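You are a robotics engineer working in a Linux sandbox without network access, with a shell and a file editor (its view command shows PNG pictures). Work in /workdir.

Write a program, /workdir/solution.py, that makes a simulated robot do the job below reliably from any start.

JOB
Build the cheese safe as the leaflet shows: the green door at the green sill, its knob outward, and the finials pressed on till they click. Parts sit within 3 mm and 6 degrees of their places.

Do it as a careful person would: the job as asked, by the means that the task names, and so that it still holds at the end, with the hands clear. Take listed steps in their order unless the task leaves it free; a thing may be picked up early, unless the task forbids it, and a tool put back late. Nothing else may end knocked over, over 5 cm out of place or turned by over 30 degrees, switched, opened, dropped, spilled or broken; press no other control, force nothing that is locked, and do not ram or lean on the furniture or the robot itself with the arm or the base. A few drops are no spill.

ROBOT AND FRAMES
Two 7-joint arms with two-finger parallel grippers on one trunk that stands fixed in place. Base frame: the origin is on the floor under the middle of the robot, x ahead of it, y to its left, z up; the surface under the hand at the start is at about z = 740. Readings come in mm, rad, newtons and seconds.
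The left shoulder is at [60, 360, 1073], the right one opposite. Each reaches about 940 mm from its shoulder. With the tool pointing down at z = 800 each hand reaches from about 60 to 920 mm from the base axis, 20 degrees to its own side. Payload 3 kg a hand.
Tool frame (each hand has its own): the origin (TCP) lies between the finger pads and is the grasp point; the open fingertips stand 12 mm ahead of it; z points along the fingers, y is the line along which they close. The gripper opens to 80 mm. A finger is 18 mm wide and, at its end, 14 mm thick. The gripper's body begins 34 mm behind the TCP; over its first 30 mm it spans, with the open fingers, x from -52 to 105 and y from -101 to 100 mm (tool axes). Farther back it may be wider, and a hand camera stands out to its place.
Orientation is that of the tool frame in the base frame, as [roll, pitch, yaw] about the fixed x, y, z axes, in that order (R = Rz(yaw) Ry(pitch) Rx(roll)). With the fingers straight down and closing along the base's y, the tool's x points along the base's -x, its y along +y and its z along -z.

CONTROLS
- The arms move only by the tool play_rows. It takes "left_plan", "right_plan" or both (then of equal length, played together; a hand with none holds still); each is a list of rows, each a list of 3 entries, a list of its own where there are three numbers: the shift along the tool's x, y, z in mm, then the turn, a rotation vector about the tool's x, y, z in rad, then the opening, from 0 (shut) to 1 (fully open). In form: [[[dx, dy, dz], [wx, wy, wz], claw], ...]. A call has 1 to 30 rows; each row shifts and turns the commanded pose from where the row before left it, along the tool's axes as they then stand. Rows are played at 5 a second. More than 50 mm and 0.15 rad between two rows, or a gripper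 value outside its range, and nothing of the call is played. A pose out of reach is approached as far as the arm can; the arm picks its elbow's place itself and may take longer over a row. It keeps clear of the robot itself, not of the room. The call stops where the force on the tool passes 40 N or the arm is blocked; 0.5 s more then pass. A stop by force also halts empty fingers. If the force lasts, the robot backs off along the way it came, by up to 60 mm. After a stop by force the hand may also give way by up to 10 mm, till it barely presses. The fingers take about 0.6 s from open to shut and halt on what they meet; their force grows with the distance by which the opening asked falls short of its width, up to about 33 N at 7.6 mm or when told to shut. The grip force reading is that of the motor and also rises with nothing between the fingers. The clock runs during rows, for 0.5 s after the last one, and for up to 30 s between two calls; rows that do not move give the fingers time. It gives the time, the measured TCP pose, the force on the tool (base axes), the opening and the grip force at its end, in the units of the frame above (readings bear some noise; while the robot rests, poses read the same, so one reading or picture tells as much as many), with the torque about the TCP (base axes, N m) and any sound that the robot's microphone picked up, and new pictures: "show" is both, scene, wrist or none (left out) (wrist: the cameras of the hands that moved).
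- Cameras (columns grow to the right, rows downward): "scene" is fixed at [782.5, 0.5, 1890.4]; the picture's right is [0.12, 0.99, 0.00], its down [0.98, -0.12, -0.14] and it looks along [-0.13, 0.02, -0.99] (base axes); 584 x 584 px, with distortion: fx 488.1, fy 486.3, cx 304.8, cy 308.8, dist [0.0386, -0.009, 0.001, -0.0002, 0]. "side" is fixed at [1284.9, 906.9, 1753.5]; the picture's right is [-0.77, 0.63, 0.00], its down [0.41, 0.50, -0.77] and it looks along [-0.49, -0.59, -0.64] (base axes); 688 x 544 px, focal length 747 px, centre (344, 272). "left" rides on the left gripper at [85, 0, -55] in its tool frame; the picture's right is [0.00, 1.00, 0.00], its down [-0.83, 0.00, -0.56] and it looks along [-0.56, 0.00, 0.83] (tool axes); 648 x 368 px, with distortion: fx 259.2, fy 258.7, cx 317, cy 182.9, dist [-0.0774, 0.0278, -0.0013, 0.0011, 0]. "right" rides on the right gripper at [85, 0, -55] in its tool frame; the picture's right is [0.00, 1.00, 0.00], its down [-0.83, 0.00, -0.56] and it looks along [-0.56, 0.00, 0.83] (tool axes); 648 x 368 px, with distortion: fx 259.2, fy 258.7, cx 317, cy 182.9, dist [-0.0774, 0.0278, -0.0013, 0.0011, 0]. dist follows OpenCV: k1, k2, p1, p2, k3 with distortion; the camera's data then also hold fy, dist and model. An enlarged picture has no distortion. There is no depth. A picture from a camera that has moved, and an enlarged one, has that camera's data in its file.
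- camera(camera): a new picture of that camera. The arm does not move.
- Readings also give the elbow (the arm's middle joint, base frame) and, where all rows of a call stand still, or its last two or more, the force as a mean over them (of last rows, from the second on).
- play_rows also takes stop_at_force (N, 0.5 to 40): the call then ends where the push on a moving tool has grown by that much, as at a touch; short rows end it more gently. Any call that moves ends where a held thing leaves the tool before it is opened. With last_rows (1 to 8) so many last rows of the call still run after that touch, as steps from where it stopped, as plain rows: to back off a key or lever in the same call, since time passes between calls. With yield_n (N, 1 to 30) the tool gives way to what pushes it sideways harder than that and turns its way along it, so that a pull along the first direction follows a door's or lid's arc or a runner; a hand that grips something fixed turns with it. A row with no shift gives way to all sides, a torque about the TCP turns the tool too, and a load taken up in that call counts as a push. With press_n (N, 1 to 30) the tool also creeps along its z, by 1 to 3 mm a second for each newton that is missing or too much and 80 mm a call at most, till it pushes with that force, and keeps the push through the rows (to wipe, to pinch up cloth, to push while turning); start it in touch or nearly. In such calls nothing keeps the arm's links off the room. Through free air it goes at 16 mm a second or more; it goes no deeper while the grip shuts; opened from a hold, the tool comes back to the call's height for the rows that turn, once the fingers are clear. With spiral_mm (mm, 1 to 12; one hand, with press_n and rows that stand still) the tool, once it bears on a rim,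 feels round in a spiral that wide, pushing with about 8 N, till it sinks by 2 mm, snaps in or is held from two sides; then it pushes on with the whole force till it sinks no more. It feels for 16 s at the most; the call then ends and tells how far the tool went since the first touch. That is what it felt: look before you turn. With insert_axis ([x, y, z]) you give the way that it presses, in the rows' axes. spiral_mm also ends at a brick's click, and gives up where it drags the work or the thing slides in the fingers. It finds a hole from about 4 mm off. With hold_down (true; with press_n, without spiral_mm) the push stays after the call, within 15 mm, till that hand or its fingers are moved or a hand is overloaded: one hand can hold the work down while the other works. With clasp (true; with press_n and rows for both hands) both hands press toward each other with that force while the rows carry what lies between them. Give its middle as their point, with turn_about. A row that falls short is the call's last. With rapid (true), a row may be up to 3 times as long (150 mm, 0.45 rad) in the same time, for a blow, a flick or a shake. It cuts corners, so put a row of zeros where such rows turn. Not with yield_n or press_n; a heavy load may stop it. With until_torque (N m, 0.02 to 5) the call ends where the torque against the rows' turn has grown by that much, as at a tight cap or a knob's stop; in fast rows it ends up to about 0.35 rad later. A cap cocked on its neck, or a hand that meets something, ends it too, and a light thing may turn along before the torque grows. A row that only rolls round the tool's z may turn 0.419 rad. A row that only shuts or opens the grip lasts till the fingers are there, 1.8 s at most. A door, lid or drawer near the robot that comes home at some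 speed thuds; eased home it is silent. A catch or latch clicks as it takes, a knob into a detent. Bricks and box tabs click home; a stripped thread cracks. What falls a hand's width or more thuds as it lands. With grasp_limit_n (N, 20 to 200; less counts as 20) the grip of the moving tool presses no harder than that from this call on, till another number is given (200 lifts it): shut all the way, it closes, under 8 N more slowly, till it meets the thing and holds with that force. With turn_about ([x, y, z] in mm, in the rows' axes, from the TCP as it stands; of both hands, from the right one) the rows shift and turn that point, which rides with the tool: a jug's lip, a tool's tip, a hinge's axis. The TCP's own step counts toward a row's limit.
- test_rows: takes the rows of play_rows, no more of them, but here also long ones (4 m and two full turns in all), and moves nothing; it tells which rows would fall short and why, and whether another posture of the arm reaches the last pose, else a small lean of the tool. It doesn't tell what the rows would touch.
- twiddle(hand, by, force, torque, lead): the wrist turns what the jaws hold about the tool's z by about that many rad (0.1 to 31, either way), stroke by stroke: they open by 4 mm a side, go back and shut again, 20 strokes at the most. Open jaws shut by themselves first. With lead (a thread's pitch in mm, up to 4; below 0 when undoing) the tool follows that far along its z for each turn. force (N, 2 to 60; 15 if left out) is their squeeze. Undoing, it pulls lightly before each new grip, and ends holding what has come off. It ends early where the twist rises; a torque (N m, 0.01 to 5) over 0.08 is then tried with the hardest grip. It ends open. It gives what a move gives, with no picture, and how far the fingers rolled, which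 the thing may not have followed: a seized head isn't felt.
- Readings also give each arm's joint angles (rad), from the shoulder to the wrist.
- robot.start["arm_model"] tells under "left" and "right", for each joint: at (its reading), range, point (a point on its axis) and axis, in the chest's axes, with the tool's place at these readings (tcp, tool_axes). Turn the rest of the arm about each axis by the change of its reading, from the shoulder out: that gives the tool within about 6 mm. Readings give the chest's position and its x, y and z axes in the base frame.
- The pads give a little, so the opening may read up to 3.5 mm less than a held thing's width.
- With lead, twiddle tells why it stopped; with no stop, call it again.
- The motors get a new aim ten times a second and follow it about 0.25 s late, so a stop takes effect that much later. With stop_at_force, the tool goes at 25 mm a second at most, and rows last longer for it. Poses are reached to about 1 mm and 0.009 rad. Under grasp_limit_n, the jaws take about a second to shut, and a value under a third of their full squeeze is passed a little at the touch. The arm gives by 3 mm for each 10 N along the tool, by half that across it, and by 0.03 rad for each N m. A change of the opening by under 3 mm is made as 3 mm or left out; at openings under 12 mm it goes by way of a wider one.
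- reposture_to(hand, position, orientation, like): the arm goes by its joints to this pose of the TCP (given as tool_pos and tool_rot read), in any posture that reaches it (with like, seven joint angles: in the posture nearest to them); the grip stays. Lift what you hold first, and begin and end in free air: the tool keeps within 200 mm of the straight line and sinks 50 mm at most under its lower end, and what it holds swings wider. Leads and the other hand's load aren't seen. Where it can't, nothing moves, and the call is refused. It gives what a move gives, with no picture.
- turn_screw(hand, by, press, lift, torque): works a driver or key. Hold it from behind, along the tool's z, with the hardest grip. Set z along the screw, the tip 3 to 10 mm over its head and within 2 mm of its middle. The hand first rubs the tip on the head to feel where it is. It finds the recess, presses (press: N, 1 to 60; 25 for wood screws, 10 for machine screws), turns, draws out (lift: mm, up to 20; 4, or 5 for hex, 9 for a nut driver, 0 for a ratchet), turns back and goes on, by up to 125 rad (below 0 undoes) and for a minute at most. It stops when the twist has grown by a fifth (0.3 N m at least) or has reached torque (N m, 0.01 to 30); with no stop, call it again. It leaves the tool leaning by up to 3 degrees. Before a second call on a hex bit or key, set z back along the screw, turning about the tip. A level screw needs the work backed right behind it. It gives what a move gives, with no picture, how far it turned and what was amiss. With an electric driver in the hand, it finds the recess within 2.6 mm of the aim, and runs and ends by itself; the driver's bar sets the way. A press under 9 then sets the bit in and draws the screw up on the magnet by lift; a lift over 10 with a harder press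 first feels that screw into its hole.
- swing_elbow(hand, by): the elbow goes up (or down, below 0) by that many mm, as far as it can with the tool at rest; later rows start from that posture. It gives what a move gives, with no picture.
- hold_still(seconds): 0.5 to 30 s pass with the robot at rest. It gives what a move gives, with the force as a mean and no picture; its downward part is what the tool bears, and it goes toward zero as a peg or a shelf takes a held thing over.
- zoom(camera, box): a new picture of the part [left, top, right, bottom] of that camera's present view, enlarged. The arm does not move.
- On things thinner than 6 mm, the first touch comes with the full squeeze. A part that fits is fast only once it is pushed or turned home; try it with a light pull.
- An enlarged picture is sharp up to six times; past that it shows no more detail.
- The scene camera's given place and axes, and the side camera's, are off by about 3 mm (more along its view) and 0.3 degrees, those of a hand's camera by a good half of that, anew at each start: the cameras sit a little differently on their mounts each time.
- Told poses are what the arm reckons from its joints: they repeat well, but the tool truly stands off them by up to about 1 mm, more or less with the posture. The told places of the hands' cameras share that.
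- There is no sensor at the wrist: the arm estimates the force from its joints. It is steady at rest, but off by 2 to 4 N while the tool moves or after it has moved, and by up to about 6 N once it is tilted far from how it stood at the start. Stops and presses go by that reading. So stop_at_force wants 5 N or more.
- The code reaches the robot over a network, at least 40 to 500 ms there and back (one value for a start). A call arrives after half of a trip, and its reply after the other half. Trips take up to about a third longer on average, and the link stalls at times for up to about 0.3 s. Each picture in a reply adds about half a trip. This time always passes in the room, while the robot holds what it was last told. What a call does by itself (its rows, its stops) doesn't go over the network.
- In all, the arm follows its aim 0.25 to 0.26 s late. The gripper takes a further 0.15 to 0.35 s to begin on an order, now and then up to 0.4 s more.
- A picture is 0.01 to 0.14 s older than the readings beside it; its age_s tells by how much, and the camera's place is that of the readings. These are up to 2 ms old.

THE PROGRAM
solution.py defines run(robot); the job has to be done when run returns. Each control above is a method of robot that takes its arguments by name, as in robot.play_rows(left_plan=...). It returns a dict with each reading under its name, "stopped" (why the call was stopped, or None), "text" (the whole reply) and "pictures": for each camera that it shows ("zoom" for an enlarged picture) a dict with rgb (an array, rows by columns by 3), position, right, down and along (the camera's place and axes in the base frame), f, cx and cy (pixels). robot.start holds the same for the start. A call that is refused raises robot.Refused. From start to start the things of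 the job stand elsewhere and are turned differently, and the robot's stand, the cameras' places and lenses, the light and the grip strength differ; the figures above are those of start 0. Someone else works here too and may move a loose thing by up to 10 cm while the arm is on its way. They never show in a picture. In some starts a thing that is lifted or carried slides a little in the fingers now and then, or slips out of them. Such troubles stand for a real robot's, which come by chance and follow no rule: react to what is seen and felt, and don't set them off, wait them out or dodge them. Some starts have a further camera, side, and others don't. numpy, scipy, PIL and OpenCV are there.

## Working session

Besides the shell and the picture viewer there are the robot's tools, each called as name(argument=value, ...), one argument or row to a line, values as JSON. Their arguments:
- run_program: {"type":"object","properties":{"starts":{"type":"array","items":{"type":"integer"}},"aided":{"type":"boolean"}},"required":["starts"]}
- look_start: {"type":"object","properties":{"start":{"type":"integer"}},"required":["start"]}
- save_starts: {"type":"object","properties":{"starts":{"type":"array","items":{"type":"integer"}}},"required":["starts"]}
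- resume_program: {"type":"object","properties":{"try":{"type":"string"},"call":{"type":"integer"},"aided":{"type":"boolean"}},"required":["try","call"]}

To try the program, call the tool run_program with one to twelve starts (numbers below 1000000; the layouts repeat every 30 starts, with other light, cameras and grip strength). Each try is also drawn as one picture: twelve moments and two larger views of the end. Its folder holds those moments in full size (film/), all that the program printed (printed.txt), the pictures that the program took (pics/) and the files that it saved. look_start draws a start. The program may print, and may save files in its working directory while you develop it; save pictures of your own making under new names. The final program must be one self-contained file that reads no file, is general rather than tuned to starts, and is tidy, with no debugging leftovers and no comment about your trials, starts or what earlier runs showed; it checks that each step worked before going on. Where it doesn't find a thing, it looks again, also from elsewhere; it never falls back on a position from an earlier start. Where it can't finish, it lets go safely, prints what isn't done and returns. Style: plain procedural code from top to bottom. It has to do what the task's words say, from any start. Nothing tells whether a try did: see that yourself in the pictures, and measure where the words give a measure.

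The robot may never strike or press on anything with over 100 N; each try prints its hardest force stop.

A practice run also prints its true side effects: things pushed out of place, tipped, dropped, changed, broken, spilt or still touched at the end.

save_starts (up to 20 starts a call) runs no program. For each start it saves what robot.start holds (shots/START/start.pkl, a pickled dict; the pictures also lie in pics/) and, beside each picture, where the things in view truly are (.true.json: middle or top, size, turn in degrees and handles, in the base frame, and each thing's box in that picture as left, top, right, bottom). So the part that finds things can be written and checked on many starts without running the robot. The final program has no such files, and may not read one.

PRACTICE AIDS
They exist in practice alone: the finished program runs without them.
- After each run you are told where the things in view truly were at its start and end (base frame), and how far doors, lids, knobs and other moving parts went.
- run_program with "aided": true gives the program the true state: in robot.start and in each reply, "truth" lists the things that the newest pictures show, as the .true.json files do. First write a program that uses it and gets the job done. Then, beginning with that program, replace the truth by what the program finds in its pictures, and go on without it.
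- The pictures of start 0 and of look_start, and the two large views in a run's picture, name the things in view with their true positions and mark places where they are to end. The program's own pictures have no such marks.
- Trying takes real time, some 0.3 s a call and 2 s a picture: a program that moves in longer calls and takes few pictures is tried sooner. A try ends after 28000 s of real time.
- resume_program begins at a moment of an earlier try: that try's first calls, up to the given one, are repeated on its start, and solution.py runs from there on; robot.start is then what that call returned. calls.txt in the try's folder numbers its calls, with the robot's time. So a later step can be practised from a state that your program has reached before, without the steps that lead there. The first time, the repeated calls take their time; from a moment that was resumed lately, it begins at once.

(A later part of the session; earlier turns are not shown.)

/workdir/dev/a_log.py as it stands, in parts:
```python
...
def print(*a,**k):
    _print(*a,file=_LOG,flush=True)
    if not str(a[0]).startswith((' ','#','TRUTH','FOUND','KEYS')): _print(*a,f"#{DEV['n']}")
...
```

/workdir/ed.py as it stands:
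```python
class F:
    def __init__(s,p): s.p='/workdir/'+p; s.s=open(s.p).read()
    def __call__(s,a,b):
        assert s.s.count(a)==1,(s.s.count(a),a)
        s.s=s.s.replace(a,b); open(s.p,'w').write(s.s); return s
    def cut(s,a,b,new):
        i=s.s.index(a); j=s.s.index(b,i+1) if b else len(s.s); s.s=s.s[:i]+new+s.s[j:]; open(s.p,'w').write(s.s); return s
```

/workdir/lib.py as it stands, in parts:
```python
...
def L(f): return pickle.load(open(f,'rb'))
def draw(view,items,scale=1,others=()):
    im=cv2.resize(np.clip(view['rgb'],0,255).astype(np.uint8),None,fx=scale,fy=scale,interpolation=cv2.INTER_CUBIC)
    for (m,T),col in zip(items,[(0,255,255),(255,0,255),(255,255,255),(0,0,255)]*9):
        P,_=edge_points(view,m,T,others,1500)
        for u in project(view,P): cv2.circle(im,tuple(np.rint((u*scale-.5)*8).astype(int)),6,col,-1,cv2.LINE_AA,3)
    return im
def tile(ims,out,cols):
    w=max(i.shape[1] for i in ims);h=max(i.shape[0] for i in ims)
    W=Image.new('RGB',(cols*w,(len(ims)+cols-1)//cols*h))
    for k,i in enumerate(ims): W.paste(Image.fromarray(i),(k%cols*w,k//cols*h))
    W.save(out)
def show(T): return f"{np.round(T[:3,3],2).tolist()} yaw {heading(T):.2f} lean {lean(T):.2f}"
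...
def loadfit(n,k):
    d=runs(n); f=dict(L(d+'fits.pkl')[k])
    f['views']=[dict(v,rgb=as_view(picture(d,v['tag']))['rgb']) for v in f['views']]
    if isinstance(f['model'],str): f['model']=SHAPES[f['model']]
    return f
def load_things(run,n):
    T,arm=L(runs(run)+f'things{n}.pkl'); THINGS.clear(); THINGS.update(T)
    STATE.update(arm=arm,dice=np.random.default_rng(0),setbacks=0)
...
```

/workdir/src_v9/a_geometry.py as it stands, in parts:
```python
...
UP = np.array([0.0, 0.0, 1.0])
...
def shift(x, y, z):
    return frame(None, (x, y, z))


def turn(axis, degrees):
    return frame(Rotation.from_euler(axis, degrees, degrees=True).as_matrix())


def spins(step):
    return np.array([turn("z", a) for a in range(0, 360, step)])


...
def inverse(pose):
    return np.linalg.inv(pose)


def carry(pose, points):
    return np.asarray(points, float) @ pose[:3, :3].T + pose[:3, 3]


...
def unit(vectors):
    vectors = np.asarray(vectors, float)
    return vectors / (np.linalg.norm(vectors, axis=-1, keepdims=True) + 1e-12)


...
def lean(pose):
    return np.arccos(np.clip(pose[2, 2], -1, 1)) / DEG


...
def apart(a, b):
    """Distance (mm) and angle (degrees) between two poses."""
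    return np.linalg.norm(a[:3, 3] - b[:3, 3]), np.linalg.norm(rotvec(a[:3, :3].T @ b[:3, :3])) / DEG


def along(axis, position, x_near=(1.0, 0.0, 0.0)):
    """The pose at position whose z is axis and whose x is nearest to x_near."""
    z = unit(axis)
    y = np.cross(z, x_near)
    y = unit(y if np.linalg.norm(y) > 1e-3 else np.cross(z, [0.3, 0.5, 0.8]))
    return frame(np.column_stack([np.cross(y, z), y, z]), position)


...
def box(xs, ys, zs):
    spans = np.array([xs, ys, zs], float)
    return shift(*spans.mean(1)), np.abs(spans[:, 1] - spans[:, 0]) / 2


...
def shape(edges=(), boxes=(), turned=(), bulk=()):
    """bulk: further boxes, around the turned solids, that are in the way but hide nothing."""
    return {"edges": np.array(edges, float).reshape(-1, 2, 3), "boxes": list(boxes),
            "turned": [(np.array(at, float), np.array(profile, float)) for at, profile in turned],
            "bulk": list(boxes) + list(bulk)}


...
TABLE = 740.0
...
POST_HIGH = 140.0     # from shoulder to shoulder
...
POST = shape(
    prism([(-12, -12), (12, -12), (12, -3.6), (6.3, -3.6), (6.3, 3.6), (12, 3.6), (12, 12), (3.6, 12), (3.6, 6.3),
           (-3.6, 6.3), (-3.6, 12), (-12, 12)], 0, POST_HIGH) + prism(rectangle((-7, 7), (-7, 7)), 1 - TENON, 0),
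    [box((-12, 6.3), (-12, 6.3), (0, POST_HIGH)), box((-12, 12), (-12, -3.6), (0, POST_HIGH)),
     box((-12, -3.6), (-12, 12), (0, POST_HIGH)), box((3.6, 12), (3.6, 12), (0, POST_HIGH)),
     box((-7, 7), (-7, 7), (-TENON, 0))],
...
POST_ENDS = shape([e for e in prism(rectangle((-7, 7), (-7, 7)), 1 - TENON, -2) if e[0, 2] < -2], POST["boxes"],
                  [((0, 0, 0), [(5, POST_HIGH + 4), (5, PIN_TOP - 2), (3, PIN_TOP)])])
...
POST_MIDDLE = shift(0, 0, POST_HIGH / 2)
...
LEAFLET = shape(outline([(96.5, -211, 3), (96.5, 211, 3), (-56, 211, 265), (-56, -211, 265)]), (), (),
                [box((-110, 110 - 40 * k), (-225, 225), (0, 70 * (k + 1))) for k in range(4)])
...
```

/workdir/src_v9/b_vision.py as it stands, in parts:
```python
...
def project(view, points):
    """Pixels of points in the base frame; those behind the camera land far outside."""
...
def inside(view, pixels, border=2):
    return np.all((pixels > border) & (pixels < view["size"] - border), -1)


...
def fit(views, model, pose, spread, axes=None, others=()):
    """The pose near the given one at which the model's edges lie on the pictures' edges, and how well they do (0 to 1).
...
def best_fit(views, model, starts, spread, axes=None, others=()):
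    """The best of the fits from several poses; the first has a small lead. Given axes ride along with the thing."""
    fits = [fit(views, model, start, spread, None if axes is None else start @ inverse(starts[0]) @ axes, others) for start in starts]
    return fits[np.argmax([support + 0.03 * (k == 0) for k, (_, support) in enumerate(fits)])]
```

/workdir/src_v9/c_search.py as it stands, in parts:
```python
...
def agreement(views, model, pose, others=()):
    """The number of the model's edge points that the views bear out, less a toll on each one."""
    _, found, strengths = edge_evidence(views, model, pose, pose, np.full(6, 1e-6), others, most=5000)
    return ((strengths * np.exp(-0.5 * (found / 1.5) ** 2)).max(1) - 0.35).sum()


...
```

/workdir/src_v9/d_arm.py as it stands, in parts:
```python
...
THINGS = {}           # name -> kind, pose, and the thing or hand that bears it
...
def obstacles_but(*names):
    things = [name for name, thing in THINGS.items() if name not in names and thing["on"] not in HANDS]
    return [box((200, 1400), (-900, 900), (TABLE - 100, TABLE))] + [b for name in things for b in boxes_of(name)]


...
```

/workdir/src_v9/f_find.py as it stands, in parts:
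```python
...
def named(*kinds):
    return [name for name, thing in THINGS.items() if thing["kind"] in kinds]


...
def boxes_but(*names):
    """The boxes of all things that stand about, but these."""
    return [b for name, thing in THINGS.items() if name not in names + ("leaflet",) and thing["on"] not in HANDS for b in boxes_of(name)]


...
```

View /workdir/pics/a.png

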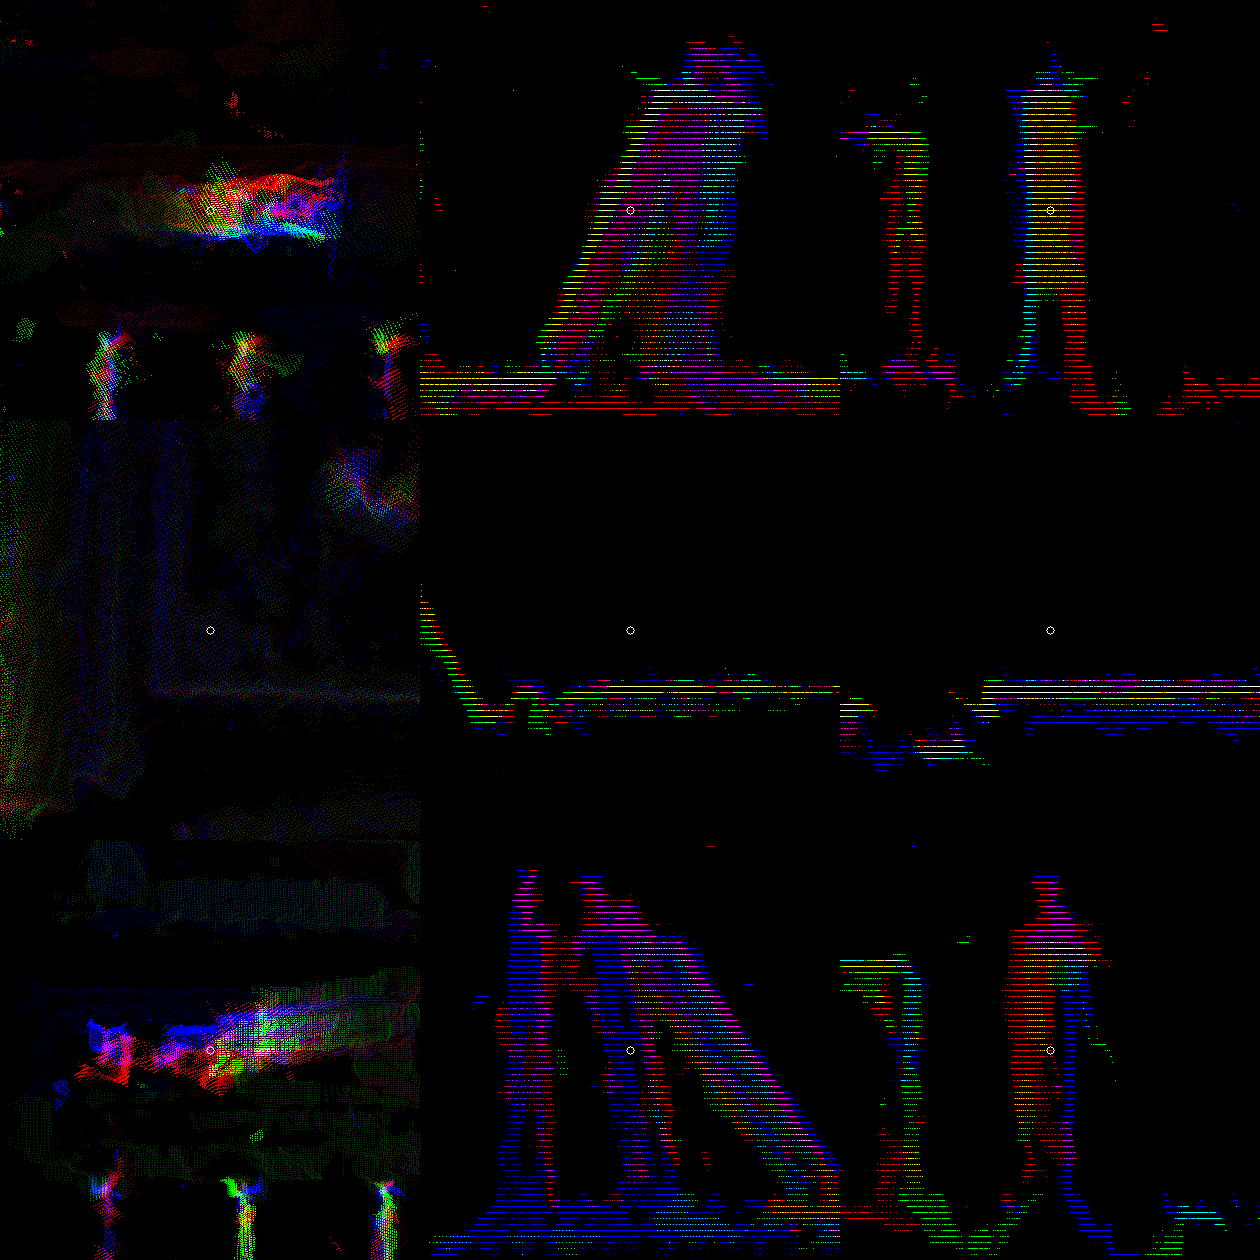

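```bash
cd /workdir && cat > new_search.py <<'E'
from scipy.ndimage import gaussian_filter, map_coordinates
VOXEL=4.0
def within(points, boxes, margin):
    """Which points lie within one of the boxes, give or take the margin."""
    return np.any([(np.abs(carry(inverse(pose), points)) < half + margin).all(-1) for pose, half in boxes], 0)


def strange_matter(views, surfaces, middle, boxes):
    """A function that tells how surely points round the middle lie within a thin thing other than the boxes."""
    corner = np.array([middle[0] - 300, middle[1] - 300, TABLE - 12])
    grid = corner + VOXEL * np.moveaxis(np.indices((150, 150, 60)), 0, -1)
    solid = np.zeros(grid.shape[:3])
    for view, surface in zip(views, surfaces):
        eye = view["pose"][:3, 3]
        seen = np.dstack([np.linalg.norm(surface - eye, axis=-1), ~within(surface, boxes, 4)])
        pixels = project(view, grid)
        at = np.clip(pixels, 0, view["size"] - 1).astype(int)
        distance, strange = np.moveaxis(seen[at[..., 1], at[..., 0]], -1, 0)
        behind = np.where(inside(view, pixels), np.linalg.norm(grid - eye, axis=-1) - distance, np.nan)
        solid += strange * (behind > 0) * (behind < 26) - (behind < 0)
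    solid = np.clip(solid / 1.5, -1, 1)
    some = solid > -1
    solid[some] = np.where(within(grid[some], boxes, 0), -1, solid[some])
    thin = gaussian_filter(solid, 1.5) - 0.6*gaussian_filter(solid, 5)
    return grid[(solid > 0.5) & (thin > 0.5)], lambda points: map_coordinates(thin, np.moveaxis(points - corner, -1, 0) / VOXEL, order=1, cval=-0.4)


def bar_scores(matter, middles, ways):
    steps = np.array([*range(-64, 65, 8), -108, -100, 100, 108])
    values = matter(middles[:, None] + ways[:, None] * steps[:, None])
    return values[:, :-4].mean(1) - 0.3 * np.maximum(values[:, -4:], 0).mean(1)


def bars_in(points, matter, count):
    dice = np.random.default_rng(0)
    pairs = points[dice.integers(len(points), size=(200000, 2))] if len(points) else np.zeros((0, 2, 3))
    pairs = pairs[np.abs(np.linalg.norm(pairs[:, 1] - pairs[:, 0], axis=1) - 100) < 40][:6000]
    for size in np.geomspace(8, 1.5, 40):
        both = np.stack([pairs, pairs + size * dice.normal(size=pairs.shape) / 2 + size * dice.normal(size=(len(pairs), 1, 1)) * unit(pairs[:, :1] - pairs[:, 1:])])
        scores = np.array([bar_scores(matter, ends.mean(1), unit(ends[:, 1] - ends[:, 0])) for ends in both])
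        pairs = both[scores.argmax(0), np.arange(len(pairs))][np.argsort(-scores.max(0))[:max(len(pairs) * 9 // 10, 600)]]
    bars = []
    for a, b in pairs:
        bar = along(b - a, (a + b) / 2, UP)
        if len(bars) < count and all(apart(bar, other)[0] > 22 or abs(bar[:3, 2] @ other[:3, 2]) < 0.97 for other in bars):
            bars.append(bar)
    return bars
E
cat > t72.py <<'E'
from lib import *
import sys
exec(open('new_search.py').read())
LEAFLET['bulk']=[(shift(96.5,0,3)@turn('y',-30.2)@shift(-10,0,150),np.array([12.,213,156]))]+[box((-110,80-40*k),(-213,213),(0,30+70*k)) for k in range(4)]
S=L('postset.pkl')
def prep(k):
    s=S[k]; load_things(s['run'],s['rnd']); views=loadfit(s['run'],s['fit'])['views'][::3]
    C=L(f"clouds/{s['run']}_{s['fit']}.pkl"); surfaces=[]
    for v,P in zip(views,C):
        A=np.full((v['size'][1],v['size'][0],3),np.nan); u=project(v,P).astype(int); A[u[:,1],u[:,0]]=P; surfaces.append(A)
    truth=[p for p in s['posts']]
    odd=[p for p in truth if p[4] or p[2] not in (842,844)]
    for n in named('post'):
        c=carry(THINGS[n]['pose'],[0,0,78])
        if not any(np.linalg.norm(c-p[:3])<6 for p in truth if p not in odd): del THINGS[n]
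    return s,views,surfaces,odd
if __name__=='__main__':
  for k in map(int,sys.argv[1:]) if sys.argv[1:] else range(len(S)):
    s,views,surfaces,odd=prep(k); t=time.time()
    pts,matter=strange_matter(views,surfaces,s['lost'],obstacles_but())
    bars=bars_in(pts,matter,4); o=[]
    for b in bars:
        loc=min((carry(inverse(b),p[:3]) for p in odd),key=np.linalg.norm) if odd else np.full(3,999)
        o.append(f"{bar_scores(matter,b[None,:3,3],b[None,:3,2])[0]:.2f}"+(f"({np.hypot(*loc[:2]):.0f},{abs(loc[2]):.0f},t{min(lean(b),180-lean(b)):.0f})" if np.linalg.norm(loc)<45 else ''))
    print(k,s['run'],[p[4] for p in odd],' '.join(o),f"{time.time()-t:.0f}s",flush=True)
E
(python t72.py $(seq 0 2 57) > o1.txt 2>&1 &  python t72.py $(seq 1 2 57) > o2.txt 2>&1; wait); cat o1.txt o2.txt | sort -n
```

```text
                         ~~~~^^^
                     ~~~~~~~~~~~^^^^^^^^^^^^^^
            ~~~~~~~~~~~^^^^^^^^^^^^^^^^^^^
          ~^^^^^^^^^^^^^^^^^^^^^^^^^^^^
    T,arm=L(runs(run)+f'things{n}.pkl'); THINGS.clear(); THINGS.update(T)
    def L(f): return pickle.load(open(f,'rb'))
    s,views,surfaces,odd=prep(k); t=time.time()
    s=S[k]; load_things(s['run'],s['rnd']); views=loadfit(s['run'],s['fit'])['views'][::3]
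  File "/workdir/lib.py", line 27, in load_things
  File "/workdir/lib.py", line 4, in L
  File "/workdir/t72.py", line 19, in <module>
  File "/workdir/t72.py", line 7, in prep
0 025_start0 [90] 0.82(1,16,t90) 9s
EOFError: Ran out of input
Traceback (most recent call last):
1 025_start6 [] 0.61 10s
2 027_start1 [90] 1.06(3,9,t88) 21s
3 027_start1 [90] 1.08(2,10,t90) 21s
4 027_start1 [59] 0.97(5,9,t60) 14s
5 027_start1 [90, 59, 89] 1.04(3,9,t89) 14s
6 027_start2 [0] 0.89(2,10,t2) 5s
8 027_start4 [0] 0.90(0,10,t2) 0.78 0.73 0.72 5s
10 027_start7 [11] 0.86 0.85 0.84(1,7,t12) 0.84 5s
12 027_start7 [90, 90] 1.02(3,7,t90) 5s
14 029_start1 [] 0.74 0.71 4s
16 029_start1 [72] 1.02(1,14,t72) 4s
18 029_start2 [89] 0.75(3,28,t85) 5s
20 029_start2 [89, 97, 6] 0.90(5,12,t82) 0.80(2,21,t86) 0.77 0.76(31,10,t90) 5s
22 029_start2 [90] 1.01(2,2,t90) 0.92(4,20,t86) 0.91(0,28,t85) 0.88 5s
24 029_start29 [12] 0.70(0,9,t14) 0.66 0.66 0.63 5s
26 029_start29 [88] 0.81(7,31,t85) 0.79(4,9,t89) 5s
28 029_start9 [90] 1.05(2,0,t90) 0.99(1,23,t86) 0.90(7,23,t86) 0.87(6,5,t90) 5s
30 029_start9 [90, 90] 1.07(4,8,t90) 4s
32 031_start3 [] 0.82 5s
34 032_start13 [90] 0.87(5,14,t90) 5s
36 033_start16 [90, 38] 1.04(5,14,t90) 0.96(1,8,t86) 0.92(1,13,t89) 0.80 5s
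38 037_start18 [13] 0.80(1,8,t11) 5s
40 039_start30 [90, 93] 1.00(3,6,t89) 0.95(1,17,t86) 0.91(3,29,t83) 0.86(5,43,t81) 5s
42 039_start30 [90, 93] 0.90(4,18,t88) 0.81(2,6,t89) 0.80(4,42,t82) 0.74 5s
44 039_start30 [90, 90] 0.97(4,8,t90) 4s
46 039_start33 [12, 24] 0.95(4,16,t25) 0.85(12,7,t37) 0.81(20,15,t39) 4s
48 039_start33 [12, 24] 0.94(2,14,t23) 4s
50 039_start33 [12, 24] 0.98(2,13,t25) 4s
52 039_start35 [90, 76] 1.06(3,2,t88) 4s
54 039_start36 [34, 12] 0.79(4,11,t35) 0.77 0.77(2,12,t42) 0.72 4s
56 039_start37 [90] 0.95(1,19,t88) 0.92(4,3,t88) 4s
```

```bash
cd /workdir && cat > new_search.py <<'E'
from scipy.ndimage import gaussian_filter, map_coordinates
VOXEL=4.0
POST_SHAFT = shape([np.clip(e, (-99, -99, 20), (99, 99, 120)) for e in POST["edges"] if np.ptp(e[:, 2]) == POST_HIGH], POST["boxes"])
def within(points, boxes, margin):
    """Which points lie within one of the boxes, give or take the margin."""
    return np.any([(np.abs(carry(inverse(pose), points)) < half + margin).all(-1) for pose, half in boxes], 0)


def strange_matter(views, surfaces, middle, boxes):
    """A function that tells how surely points round the middle lie within a thin thing other than the boxes."""
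    corner = np.array([middle[0] - 300, middle[1] - 300, TABLE - 12])
    grid = corner + VOXEL * np.moveaxis(np.indices((150, 150, 60)), 0, -1)
    solid = np.zeros(grid.shape[:3])
    for view, surface in zip(views, surfaces):
        eye = view["pose"][:3, 3]
        seen = np.dstack([np.linalg.norm(surface - eye, axis=-1), ~within(surface, boxes, 4)])
        pixels = project(view, grid)
        at = np.clip(pixels, 0, view["size"] - 1).astype(int)
        distance, strange = np.moveaxis(seen[at[..., 1], at[..., 0]], -1, 0)
        behind = np.where(inside(view, pixels), np.linalg.norm(grid - eye, axis=-1) - distance, np.nan)
        solid += strange * (behind > 0) * (behind < 26) - (behind < 0)
    solid = np.clip(solid / 1.5, -1, 1)
    some = solid > -1
    solid[some] = np.where(within(grid[some], boxes, 0), -1, solid[some])
    thin = gaussian_filter(solid, 1.5) - 0.6*gaussian_filter(solid, 5)
    return grid[(solid > 0.5) & (thin > 0.5)], lambda points: map_coordinates(thin, np.moveaxis(points - corner, -1, 0) / VOXEL, order=1, cval=-0.4)


def bar_scores(matter, middles, ways):
    steps = np.array([*range(-72, 73, 8), -108, -100, 100, 108])
    values = matter(middles[:, None] + ways[:, None] * steps[:, None])
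    return values[:, :-4].mean(1) - 0.3 * np.maximum(values[:, -4:], 0).mean(1)


def bars_in(points, matter, count):
    dice = np.random.default_rng(0)
    for _ in range(count):
        pairs = points[dice.integers(len(points), size=(200000, 2))] if len(points) else np.zeros((0, 2, 3))
        pairs = pairs[np.abs(np.linalg.norm(pairs[:, 1] - pairs[:, 0], axis=1) - 90) < 45][:8000]
        if not len(pairs): return
        for size in np.geomspace(6, 1, 30):
            both = np.stack([pairs, pairs + size * dice.normal(size=pairs.shape) / 2 + size * dice.normal(size=(len(pairs), 1, 1)) * unit(pairs[:, :1] - pairs[:, 1:])])
            scores = np.array([bar_scores(matter, ends.mean(1), unit(ends[:, 1] - ends[:, 0])) for ends in both])
            pairs = both[scores.argmax(0), np.arange(len(pairs))][np.argsort(-scores.max(0))[:300]]
        bar = along(pairs[0, 1] - pairs[0, 0], pairs[0].mean(0), UP)
        points = points[~within(points, [(bar, np.array([20, 20, 100]))], 0)]
        yield bar


def fit_post(views, middle, others):
    """The pose of a post whose middle is near the given pose, whichever way round it is, and how well it fits."""
    middle = best_fit(views, POST_SHAFT, list(middle @ spins(30) @ inverse(POST_MIDDLE)), (6, 6, 0, 4, 4, 17), middle, others)[0] @ POST_MIDDLE
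    ways = [way @ inverse(POST_MIDDLE) for way in (np.eye(4), turn("z", 90) @ turn("x", 180))]
    pose = max((middle @ shift(0, 0, z) @ way for way in ways for z in range(-36, 37, 2)), key=lambda p: agreement(views, POST_ENDS, p, others))
    return best_fit(views, POST, [pose @ spin for spin in spins(90)], (3, 3, 3, 2, 2, 6), pose @ POST_MIDDLE, others)
E
cat > t73.py <<'E'
from t72 import *
for k in map(int,sys.argv[1:]):
    try: s,views,surfaces,odd=prep(k)
    except EOFError: continue
    t=time.time()
    pts,matter=strange_matter(views,surfaces,s['lost'],obstacles_but()); o=[]
    for b in bars_in(pts,matter,3):
        P,sup=fit_post(views,b,boxes_but()); m=P@POST_MIDDLE
        loc=min((carry(inverse(P),p[:3])-[0,0,78] for p in s['posts']),key=np.linalg.norm)
        o.append(f"{bar_scores(matter,b[None,:3,3],b[None,:3,2])[0]:.2f}>{bar_scores(matter,m[None,:3,3],m[None,:3,2])[0]:.2f}/s{sup:.2f}"+(f"({np.hypot(*loc[:2]):.0f},{loc[2]:.0f},t{lean(P):.0f})" if np.linalg.norm(loc)<45 else ''))
    print(k,s['run'][:3]+s['run'][9:],[p[4] for p in odd],' '.join(o),f"{time.time()-t:.0f}s",flush=True)
E
cat > par.sh <<'E'
#!/bin/bash
# par.sh script first last
export OMP_NUM_THREADS=1 OPENBLAS_NUM_THREADS=1
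(python $1 $(seq $2 2 $3) > o1.txt 2>&1 &  python $1 $(seq $(($2+1)) 2 $3) > o2.txt 2>&1; wait); cat o1.txt o2.txt | sort -n
E
chmod +x par.sh; ./par.sh t73.py 0 57
```

```text
0 0250 [90] 0.78>0.68/s0.38(4,-0,t90) 0.54>0.29/s0.32 0.53>0.12/s0.14 7s
1 0256 [] 0.57>0.38/s0.27 0.48>0.29/s0.13 0.52>0.42/s0.31 7s
2 0271 [90] 1.04>0.94/s0.52(2,-1,t90) 0.69>0.52/s0.34 0.66>0.45/s0.23 7s
3 0271 [90] 1.05>1.04/s0.55(1,0,t90) 0.88>1.03/s0.56(1,-0,t90) 0.42>0.28/s0.11 7s
4 0271 [59] 0.94>0.89/s0.47(1,-0,t59) 0.64>0.55/s0.26 0.85>0.73/s0.15(5,-37,t121) 8s
5 0271 [90, 59, 89] 1.04>1.02/s0.52(1,-1,t90) 1.03>1.02/s0.52(1,-1,t90) 0.99>1.02/s0.52(1,-1,t90) 8s
6 0272 [0] 0.87>0.84/s0.53(0,1,t0) 0.70>0.48/s0.23 0.66>0.45/s0.19 7s
8 0274 [0] 0.87>0.86/s0.66(0,1,t0) 0.72>0.31/s0.16 0.71>0.40/s0.19 7s
10 0277 [11] 0.83>-0.40/s0.24 0.79>0.78/s0.65(1,-0,t11) 0.70>0.54/s0.15 8s
11 0277 [90, 11] 0.96>0.91/s0.63(0,-0,t90) 0.90>0.91/s0.63(0,-0,t90) 0.89>0.78/s0.14(11,21,t87) 8s
12 0277 [90, 90] 1.00>0.97/s0.45(1,0,t90) 0.72>0.54/s0.20 0.68>0.32/s0.23 8s
13 0277 [90, 90, 96] 1.03>1.00/s0.51(1,-0,t90) 0.86>0.77/s0.70(1,1,t90) 0.76>0.71/s0.30(4,22,t85) 7s
14 0291 [] 0.70>0.49/s0.24 0.62>0.53/s0.17 0.46>0.04/s0.22 8s
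15 0291 [0] 0.88>0.87/s0.55(1,0,t0) 0.72>0.59/s0.21 0.69>0.62/s0.22 8s
16 0291 [72] 1.00>0.97/s0.52(0,-0,t72) 0.54>0.28/s0.28 0.50>-0.09/s0.21 7s
17 0291 [0] 0.91>0.89/s0.49(0,0,t0) 0.69>0.64/s0.22 0.64>0.38/s0.22 8s
18 0292 [89] 0.70>0.68/s0.58(1,-0,t88) 0.56>0.38/s0.16 0.57>0.64/s0.36(5,-1,t83) 7s
19 0292 [89] 0.84>0.75/s0.47(1,-1,t89) 0.59>0.54/s0.18 0.57>0.42/s0.13 8s
20 0292 [89, 97, 6] 0.88>0.78/s0.53(0,1,t98) 0.82>0.79/s0.54(0,1,t97) 0.77>0.60/s0.35(9,-2,t92) 7s
21 0292 [89, 89] 0.97>0.95/s0.53(1,-0,t89) 0.93>0.90/s0.48(2,-0,t89) 0.73>0.31/s0.18 8s
22 0292 [90] 0.99>0.98/s0.35(2,-1,t90) 0.85>0.77/s0.18 0.80>0.67/s0.24 8s
23 02929 [89, 12] 1.03>1.01/s0.55(2,1,t89) 0.78>0.49/s0.27 0.75>0.74/s0.67(2,-1,t12) 7s
24 02929 [12] 0.65>0.64/s0.50(0,-0,t12) 0.63>0.56/s0.23 0.59>0.41/s0.20 7s
25 02929 [12] 0.81>0.78/s0.50(0,-1,t12) 0.53>0.28/s0.24 0.47>0.22/s0.19 7s
26 02929 [88] 0.79>0.71/s0.57(2,0,t88) 0.63>0.51/s0.20 0.68>0.54/s0.21 8s
27 0299 [0] 0.84>0.84/s0.50(1,1,t0) 0.72>0.34/s0.14 0.68>0.42/s0.19 9s
28 0299 [90] 1.03>0.98/s0.49(1,-0,t90) 0.69>0.44/s0.10 0.68>0.48/s0.10 8s
29 0299 [90] 0.77>0.69/s0.54(1,0,t90) 0.63>0.53/s0.25 0.63>0.43/s0.19 7s
30 0299 [90, 90] 1.05>0.96/s0.33(7,-2,t90) 0.86>0.83/s0.51(1,-0,t90) 0.93>1.00/s0.31(6,-0,t89) 8s
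31 0299 [0, 90] 0.86>0.83/s0.58(1,0,t0) 0.44>0.33/s0.30 0.39>0.33/s0.31 7s
32 0313 [] 0.77>0.50/s0.27 0.67>0.40/s0.18 0.66>0.63/s0.18 9s
33 03210 [0] 0.86>0.80/s0.47(3,-1,t2) 0.73>0.67/s0.22 0.67>0.36/s0.16 8s
34 03213 [90] 0.86>0.38/s0.46(14,-1,t92) 0.22>0.18/s0.18 6s
35 03316 [21] 0.76>0.70/s0.51(3,0,t20) 0.32>0.24/s0.22 6s
36 03316 [90, 38] 1.01>0.91/s0.33(3,2,t90) 0.79>0.65/s0.22 0.76>0.68/s0.17 8s
37 03416 [0] 0.72>0.65/s0.49(4,2,t1) 0.51>0.31/s0.19 0.51>0.02/s0.27 8s
38 03718 [13] 0.75>0.75/s0.48(0,-0,t13) 0.44>-0.06/s0.29 0.41>0.27/s0.25 7s
39 03727 [90] 0.61>0.40/s0.49(4,-0,t90) 0.51>-0.03/s0.24 0.41>0.31/s0.25 7s
40 03930 [90, 93] 0.98>0.83/s0.36(7,-0,t91) 0.68>0.41/s0.16 0.66>0.50/s0.12 9s
41 03930 [90, 93] 0.92>0.85/s0.58(1,0,t90) 0.73>0.64/s0.18 0.69>0.57/s0.12 8s
42 03930 [90, 93] 0.87>0.50/s0.35(10,2,t91) 0.74>0.59/s0.22 0.68>0.47/s0.11 9s
43 03930 [90, 93] 0.94>0.74/s0.25(7,-3,t89) 0.72>0.70/s0.20 0.62>0.47/s0.18 7s
44 03930 [90, 90] 0.96>0.82/s0.41(3,1,t90) 0.78>0.52/s0.23(9,12,t89) 0.84>0.64/s0.40(9,-0,t87) 9s
45 03931 [0] 0.92>0.92/s0.55(1,0,t0) 0.72>0.61/s0.18 0.60>0.57/s0.17 7s
46 03933 [12, 24] 0.93>0.82/s0.31(1,-8,t156) 0.71>0.55/s0.25 0.70>0.51/s0.23(25,-35,t134) 8s
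47 03933 [12, 24] 0.83>0.71/s0.21(2,-33,t156) 0.81>0.59/s0.22(7,-33,t177) 0.63>0.50/s0.29 8s
48 03933 [12, 24] 0.92>0.90/s0.52(1,-0,t24) 0.67>0.44/s0.10 0.64>0.58/s0.17 9s
49 03933 [12, 24] 0.79>0.41/s0.26 0.76>0.46/s0.23 0.71>0.55/s0.30 9s
50 03933 [12, 24] 0.96>0.88/s0.21(1,-31,t156) 0.64>0.51/s0.07 0.67>0.59/s0.22(12,-30,t156) 9s
51 03933 [12, 24] 0.92>0.91/s0.57(1,0,t24) 0.71>0.67/s0.15 0.68>0.57/s0.28(7,-5,t9) 9s
52 03935 [90, 76] 1.05>1.01/s0.49(0,-1,t90) 0.99>1.01/s0.50(0,-1,t90) 0.48>0.30/s0.26 8s
53 03936 [34, 12] 0.86>0.80/s0.45(2,-0,t34) 0.84>0.68/s0.28(8,-25,t39) 0.63>0.61/s0.47(1,0,t12) 9s
54 03936 [34, 12] 0.77>0.53/s0.24(2,23,t145) 0.70>0.50/s0.13 0.69>0.63/s0.14 7s
55 03937 [18] 0.88>0.56/s0.18 0.81>0.79/s0.59(2,0,t18) 0.70>0.45/s0.28 9s
56 03937 [90] 0.95>0.88/s0.43(1,1,t90) 0.73>0.55/s0.15 0.84>0.88/s0.42(1,1,t90) 8s
57 03940 [] 0.46>0.24/s0.27 0.37>0.30/s0.26 7s
```

```bash
cd /workdir && cat > t74.py <<'E'
from t72 import *
ims=[]
for k in map(int,sys.argv[1:]):
    s,views,surfaces,odd=prep(k)
    pts,matter=strange_matter(views,surfaces,s['lost'],obstacles_but())
    b=next(bars_in(pts,matter,1)); P,sup=fit_post(views,b,boxes_but()); print(k,odd,show(b),show(P@shift(0,0,78)),P[:3,0].round(2),sup)
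    for v in views:
        im=draw(v,[(POST,P)],2,boxes_but()); u=(project(v,carry(P,[0,0,78]))*2).astype(int)
        im=np.pad(im,((200,200),(200,200),(0,0))); u=np.clip(u,0,None); ims.append(im[u[1]+40:u[1]+360,u[0]:u[0]+400])
tile(ims,'pics/a.png',3)
E
python t74.py 34 40 42 30
```

```text
34 [[637, -208, 776, -162, 90]] [633.62, -191.88, 771.91] yaw -67.77 lean 90.13 [642.29, -206.33, 763.23] yaw -157.08 lean 91.56 [-0.83 -0.35  0.44] 0.456002648305992
40 [[457, 256, 757, -2, 90], [510, 244, 801, 160, 93]] [458.98, 254.25, 755.76] yaw -91.84 lean 89.48 [463.86, 256.25, 757.77] yaw -2.27 lean 90.91 [ 0.9  -0.04 -0.44] 0.36265458469512296
42 [[457, 256, 757, -2, 90], [510, 244, 801, 160, 93]] [459.4, 239.13, 756.79] yaw -93.84 lean 91.88 [460.92, 253.3, 747.5] yaw -9.03 lean 90.90 [ 0.11 -0.02 -0.99] 0.3517035558738678
30 [[717, -98, 776, -165, 90], [661, -308, 780, 61, 90]] [719.38, -105.03, 772.41] yaw -74.27 lean 90.24 [720.66, -94.87, 770.38] yaw 14.59 lean 90.00 [ 0.89  0.23 -0.39] 0.3252256940243076
```

View /workdir/pics/a.png

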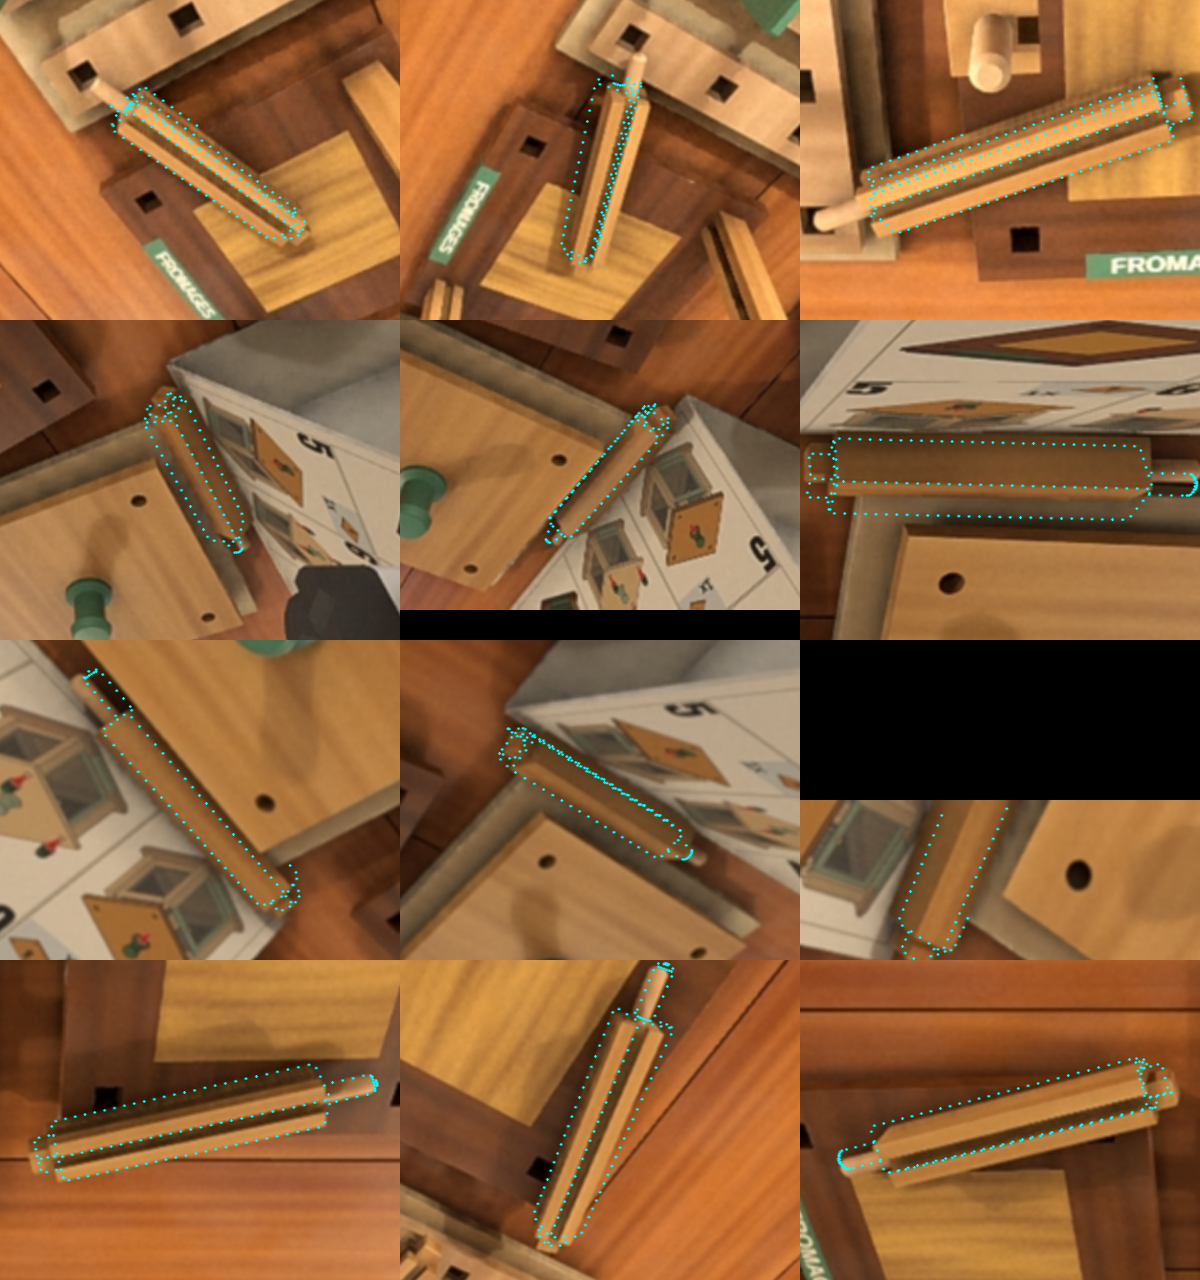

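```bash
cd /workdir && python - <<'E'
from ed import F
g=F('new_search.py')
s=open('new_search.py').read()
s=s[:s.index('def fit_post')]+'''def fit_post(views, middle, others):
    """The pose of a post whose middle is near the given pose, whichever way round it is, and how well it fits."""
    shafts = [fit(views, POST_SHAFT, middle @ spin @ inverse(POST_MIDDLE), (6, 6, 0, 4, 4, 17), middle, others)[0] for spin in spins(30)]
    fits = []
    for shaft in sorted(shafts, key=lambda pose: -agreement(views, POST_SHAFT, pose, others))[:4]:
        for way in (np.eye(4), shift(0, 0, POST_HIGH) @ turn("z", 90) @ turn("x", 180)):
            pose = max((shaft @ shift(0, 0, z) @ way for z in range(-36, 37, 2)), key=lambda pose: agreement(views, POST_ENDS, pose, others))
            fits.append(fit(views, POST, pose, (3, 3, 3, 2, 2, 6), pose @ POST_MIDDLE, others))
    return max(fits, key=lambda found: agreement(views, POST, found[0], others) + 3 * agreement(views, POST_ENDS, found[0], others))
'''
open('new_search.py','w').write(s)
g=F('t73.py')
g('''/s{sup:.2f}"+''','''/s{sup:.2f}/{agreement(views,POST,P,boxes_but()):.0f}"+''')
E
./par.sh t73.py 0 57
```

```text
0 0250 [90] 0.78>0.68/s0.38/80(4,-0,t90) 0.54>0.44/s0.34/11 0.53>0.19/s0.18/-1 13s
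1 0256 [] 0.57>0.41/s0.29/17 0.48>0.29/s0.16/-20 0.52>0.49/s0.26/7 13s
2 0271 [90] 1.04>0.94/s0.52/199(2,-1,t90) 0.69>0.52/s0.29/13 0.66>0.46/s0.16/-10 13s
3 0271 [90] 1.05>1.03/s0.54/219(1,-0,t90) 0.88>1.03/s0.54/219(1,-0,t90) 0.42>0.28/s0.11/7 15s
4 0271 [59] 0.94>0.90/s0.46/213(2,0,t59) 0.64>0.33/s0.27/-3 0.85>0.86/s0.32/165(7,6,t59) 14s
5 0271 [90, 59, 89] 1.04>1.02/s0.52/170(1,-1,t90) 1.03>1.02/s0.52/170(1,-1,t90) 0.99>1.02/s0.52/171(1,-1,t90) 14s
6 0272 [0] 0.87>0.84/s0.55/192(0,1,t0) 0.70>0.60/s0.17/-21 0.66>0.40/s0.22/-19 13s
8 0274 [0] 0.87>0.86/s0.66/233(0,1,t0) 0.72>0.58/s0.15/-47 0.71>0.66/s0.18/-26 15s
10 0277 [11] 0.83>-0.40/s0.27/50 0.79>0.78/s0.65/200(1,-0,t11) 0.70>0.54/s0.14/-63 14s
11 0277 [90, 11] 0.96>0.91/s0.63/200(0,-0,t90) 0.90>0.91/s0.63/199(0,-0,t90) 0.89>0.84/s0.20/-37(12,-41,t91) 15s
12 0277 [90, 90] 1.00>0.97/s0.46/180(1,1,t90) 0.72>0.28/s0.20/-23 0.68>0.09/s0.21/-24 15s
13 0277 [90, 90, 96] 1.03>1.01/s0.52/236(1,-0,t90) 0.86>0.77/s0.68/165(1,1,t90) 0.76>0.88/s0.26/59(1,0,t84) 14s
14 0291 [] 0.70>0.49/s0.23/-16 0.62>0.29/s0.23/-18 0.46>0.13/s0.19/-4 13s
15 0291 [0] 0.88>0.87/s0.55/151(1,0,t0) 0.72>0.63/s0.21/-16 0.69>0.29/s0.17/-0 13s
16 0291 [72] 1.00>0.97/s0.53/194(0,-0,t72) 0.54>0.37/s0.27/-7 0.50>0.46/s0.26/3 14s
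17 0291 [0] 0.91>0.89/s0.48/187(0,0,t0) 0.69>0.66/s0.20/-24 0.64>0.44/s0.23/-16 14s
18 0292 [89] 0.70>0.68/s0.56/101(2,-0,t88) 0.56>0.38/s0.15/-22 0.57>0.60/s0.39/56(6,-4,t80) 14s
19 0292 [89] 0.84>0.75/s0.47/112(1,-1,t89) 0.59>0.30/s0.14/-30 0.57>0.43/s0.13/-21 15s
20 0292 [89, 97, 6] 0.88>0.78/s0.53/202(0,1,t97) 0.82>0.80/s0.57/190(0,1,t97) 0.77>0.64/s0.48/63(2,-1,t89) 14s
21 0292 [89, 89] 0.97>0.95/s0.53/199(1,-0,t89) 0.93>0.90/s0.48/120(2,-0,t89) 0.73>0.33/s0.19/-18 14s
22 0292 [90] 0.99>0.97/s0.53/210(1,0,t90) 0.85>0.77/s0.22/-30 0.80>0.67/s0.24/-17 15s
23 02929 [89, 12] 1.03>1.01/s0.54/173(2,1,t89) 0.78>0.71/s0.24/3 0.75>0.74/s0.67/98(2,-1,t12) 13s
24 02929 [12] 0.65>0.64/s0.50/122(0,-0,t12) 0.63>0.41/s0.28/1 0.59>0.44/s0.27/12 16s
25 02929 [12] 0.81>0.78/s0.50/135(0,-1,t12) 0.53>0.20/s0.28/-5 0.47>0.31/s0.27/2 14s
26 02929 [88] 0.79>0.71/s0.57/129(2,0,t88) 0.63>0.40/s0.22/-28 0.68>0.67/s0.26/-13 16s
27 0299 [0] 0.84>0.84/s0.50/120(1,1,t0) 0.72>0.56/s0.11/-43 0.68>0.48/s0.17/-52 15s
28 0299 [90] 1.03>0.98/s0.49/130(1,-0,t90) 0.69>0.47/s0.10/-50 0.68>0.41/s0.10/-45 15s
29 0299 [90] 0.77>0.69/s0.57/150(1,0,t90) 0.63>0.52/s0.25/-14 0.63>0.43/s0.21/-11 14s
30 0299 [90, 90] 1.05>1.03/s0.44/211(2,0,t90) 0.86>0.83/s0.51/200(1,-0,t90) 0.93>1.03/s0.44/211(2,0,t90) 16s
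31 0299 [0, 90] 0.86>0.83/s0.58/180(1,0,t0) 0.44>0.20/s0.24/2 0.39>0.33/s0.30/10 11s
32 0313 [] 0.77>0.70/s0.27/8 0.67>0.49/s0.22/6 0.66>0.60/s0.17/-32 15s
33 03210 [0] 0.86>0.80/s0.46/100(3,-1,t1) 0.73>0.66/s0.23/-12 0.67>0.53/s0.24/-8 14s
34 03213 [90] 0.86>0.80/s0.32/169(4,-4,t90) 0.22>0.22/s0.18/-27 10s
35 03316 [21] 0.76>0.70/s0.50/106(3,0,t20) 0.32>0.23/s0.30/12 11s
36 03316 [90, 38] 1.01>0.91/s0.32/123(3,2,t90) 0.79>0.52/s0.23/-23 0.76>0.60/s0.19/-30 15s
37 03416 [0] 0.72>0.66/s0.50/144(3,2,t1) 0.51>0.20/s0.27/2 0.51>0.02/s0.28/-1 14s
38 03718 [13] 0.75>0.75/s0.48/121(0,-0,t13) 0.44>-0.08/s0.23/1 0.41>0.10/s0.36/7 10s
39 03727 [90] 0.61>0.28/s0.31/52(6,-1,t93) 0.51>0.24/s0.20/65 0.41>0.15/s0.23/5 14s
40 03930 [90, 93] 0.98>0.94/s0.63/110(1,-0,t90) 0.68>0.59/s0.13/-43 0.66>0.47/s0.12/-40 14s
41 03930 [90, 93] 0.92>0.85/s0.58/99(1,0,t90) 0.73>0.64/s0.18/-37 0.69>0.54/s0.21/-18 14s
42 03930 [90, 93] 0.87>0.75/s0.42/48(3,2,t92) 0.74>0.67/s0.15/-16 0.68>0.43/s0.09/-39 14s
43 03930 [90, 93] 0.94>0.44/s0.29/61(11,-0,t88) 0.72>0.63/s0.14/-23 0.62>0.48/s0.19/-32 14s
44 03930 [90, 90] 0.96>0.82/s0.41/112(3,1,t90) 0.78>0.57/s0.21/38(3,7,t89) 0.84>0.84/s0.30/70(7,-27,t91) 14s
45 03931 [0] 0.92>0.91/s0.55/196(1,0,t0) 0.72>0.63/s0.19/-3 0.60>0.46/s0.17/-5 11s
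46 03933 [12, 24] 0.93>0.87/s0.52/100(1,0,t24) 0.71>0.61/s0.27/-1 0.70>0.29/s0.15/24 13s
47 03933 [12, 24] 0.83>0.81/s0.50/153(1,0,t24) 0.81>0.71/s0.23/-18(6,-1,t6) 0.63>0.42/s0.30/1 14s
48 03933 [12, 24] 0.92>0.90/s0.53/145(0,0,t24) 0.67>0.52/s0.10/-45 0.64>0.64/s0.20/-22 14s
49 03933 [12, 24] 0.79>0.51/s0.28/-3 0.76>0.50/s0.23/-10 0.71>0.55/s0.30/5 14s
50 03933 [12, 24] 0.96>0.91/s0.42/114(0,-0,t24) 0.64>0.43/s0.13/-34 0.67>0.60/s0.22/65(12,-30,t156) 14s
51 03933 [12, 24] 0.92>0.91/s0.54/192(1,0,t24) 0.71>0.61/s0.18/-47 0.68>0.57/s0.24/19(10,8,t7) 14s
52 03935 [90, 76] 1.05>1.01/s0.49/166(0,-1,t90) 0.99>1.01/s0.50/168(0,-1,t90) 0.48>0.35/s0.25/85 14s
53 03936 [34, 12] 0.86>0.80/s0.45/227(2,-0,t34) 0.84>0.63/s0.28/53(8,12,t143) 0.63>0.61/s0.47/91(1,0,t12) 14s
54 03936 [34, 12] 0.77>0.74/s0.45/127(1,1,t35) 0.70>0.57/s0.14/-62 0.69>0.61/s0.13/-48 13s
55 03937 [18] 0.88>0.62/s0.22/44 0.81>0.79/s0.59/182(2,0,t18) 0.70>0.52/s0.25/-10 14s
56 03937 [90] 0.95>0.88/s0.43/108(1,1,t90) 0.73>0.59/s0.17/-29 0.84>0.88/s0.43/108(1,1,t90) 15s
57 03940 [] 0.46>-0.30/s0.20/6 0.37>0.01/s0.28/2 9s
```

```bash
cd /workdir && cat > t75.py <<'E'
from t72 import *
for k in map(int,sys.argv[1:]):
    s=S[k]
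    try: load_things(s['run'],s['rnd'])
    except EOFError: continue
    views=loadfit(s['run'],s['fit'])['views'][::3]; o=[]
    for n in named('post'):
        P=THINGS[n]['pose']; c=carry(P,[0,0,78])
        if THINGS[n]['on'] not in('rack','floor') or np.hypot(*(c-s['lost'])[:2])>220: continue
        t=min(s['posts'],key=lambda p:np.linalg.norm(c-p[:3]))
        Q,sup=fit(views,POST,P,(4,4,2,0,0,3),None,boxes_but(n))
        o.append(f"{sup:.2f}/{agreement(views,POST,Q,boxes_but(n)):.0f}"+(f"<<{np.linalg.norm(c-t[:3]):.0f}t{t[4]}" if np.linalg.norm(c-t[:3])>6 else ''))
    print(k,' '.join(o))
E
./par.sh t75.py 0 57 | tr '\n' '|'
```

```text
0 0.52/105 0.38/63|1 0.63/128 0.59/151|2 |3 |4 |5 0.50/125 0.55/169|6 0.57/174 0.62/201 0.57/183|8 0.64/148 0.61/102 0.52/140|10 0.62/197 0.61/208 0.57/132|11 0.63/191 0.57/158|12 0.58/118 0.58/169|13 0.65/111|14 0.49/214|15 0.58/181 0.46/114 0.41/210|16 0.45/181 0.64/175|17 0.42/156 0.51/125 0.57/157|18 0.61/229 0.59/199 0.62/201|19 0.55/148 0.58/154 0.61/196|20 0.56/134 0.67/150|21 0.61/168 0.48/144|22 0.52/120 0.61/183|23 0.70/116 0.50/117 0.26/-4<<16t12|24 0.52/172 0.21/-48<<15t12 0.47/170|25 0.48/125 0.41/85|26 0.46/156|27 0.51/139 0.51/126 0.45/84|28 0.55/142 0.45/139|29 0.58/177 0.44/70|30 0.45/64|31 0.61/97|32 0.45/110 0.56/173 0.56/112|33 0.24/87 0.37/58|34 0.44/87 0.38/174|35 0.39/149 0.45/97|36 0.44/82 0.40/84|37 0.37/143 0.43/100|38 0.55/137 0.54/113 0.52/108|39 0.42/128 0.50/129|40 0.57/152|41 0.58/196|42 0.49/100|43 0.38/62|44 0.45/98|45 |46 0.62/163 0.17/-38<<18t12 0.54/107|47 0.58/147 0.21/-43<<18t12 0.61/106|48 0.56/148 0.21/-36<<18t12 0.54/132|49 0.61/136 0.15/3<<18t12 0.53/78|50 0.53/136 0.17/-60<<18t12 0.54/125|51 0.59/161 0.16/-43<<18t12 0.59/153|52 |53 0.65/122 0.26/-6<<18t12|54 0.61/188|55 0.49/108 0.49/111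 0.57/84|56 0.39/99 0.44/99 0.49/168|57 0.50/121 0.59/175|
```

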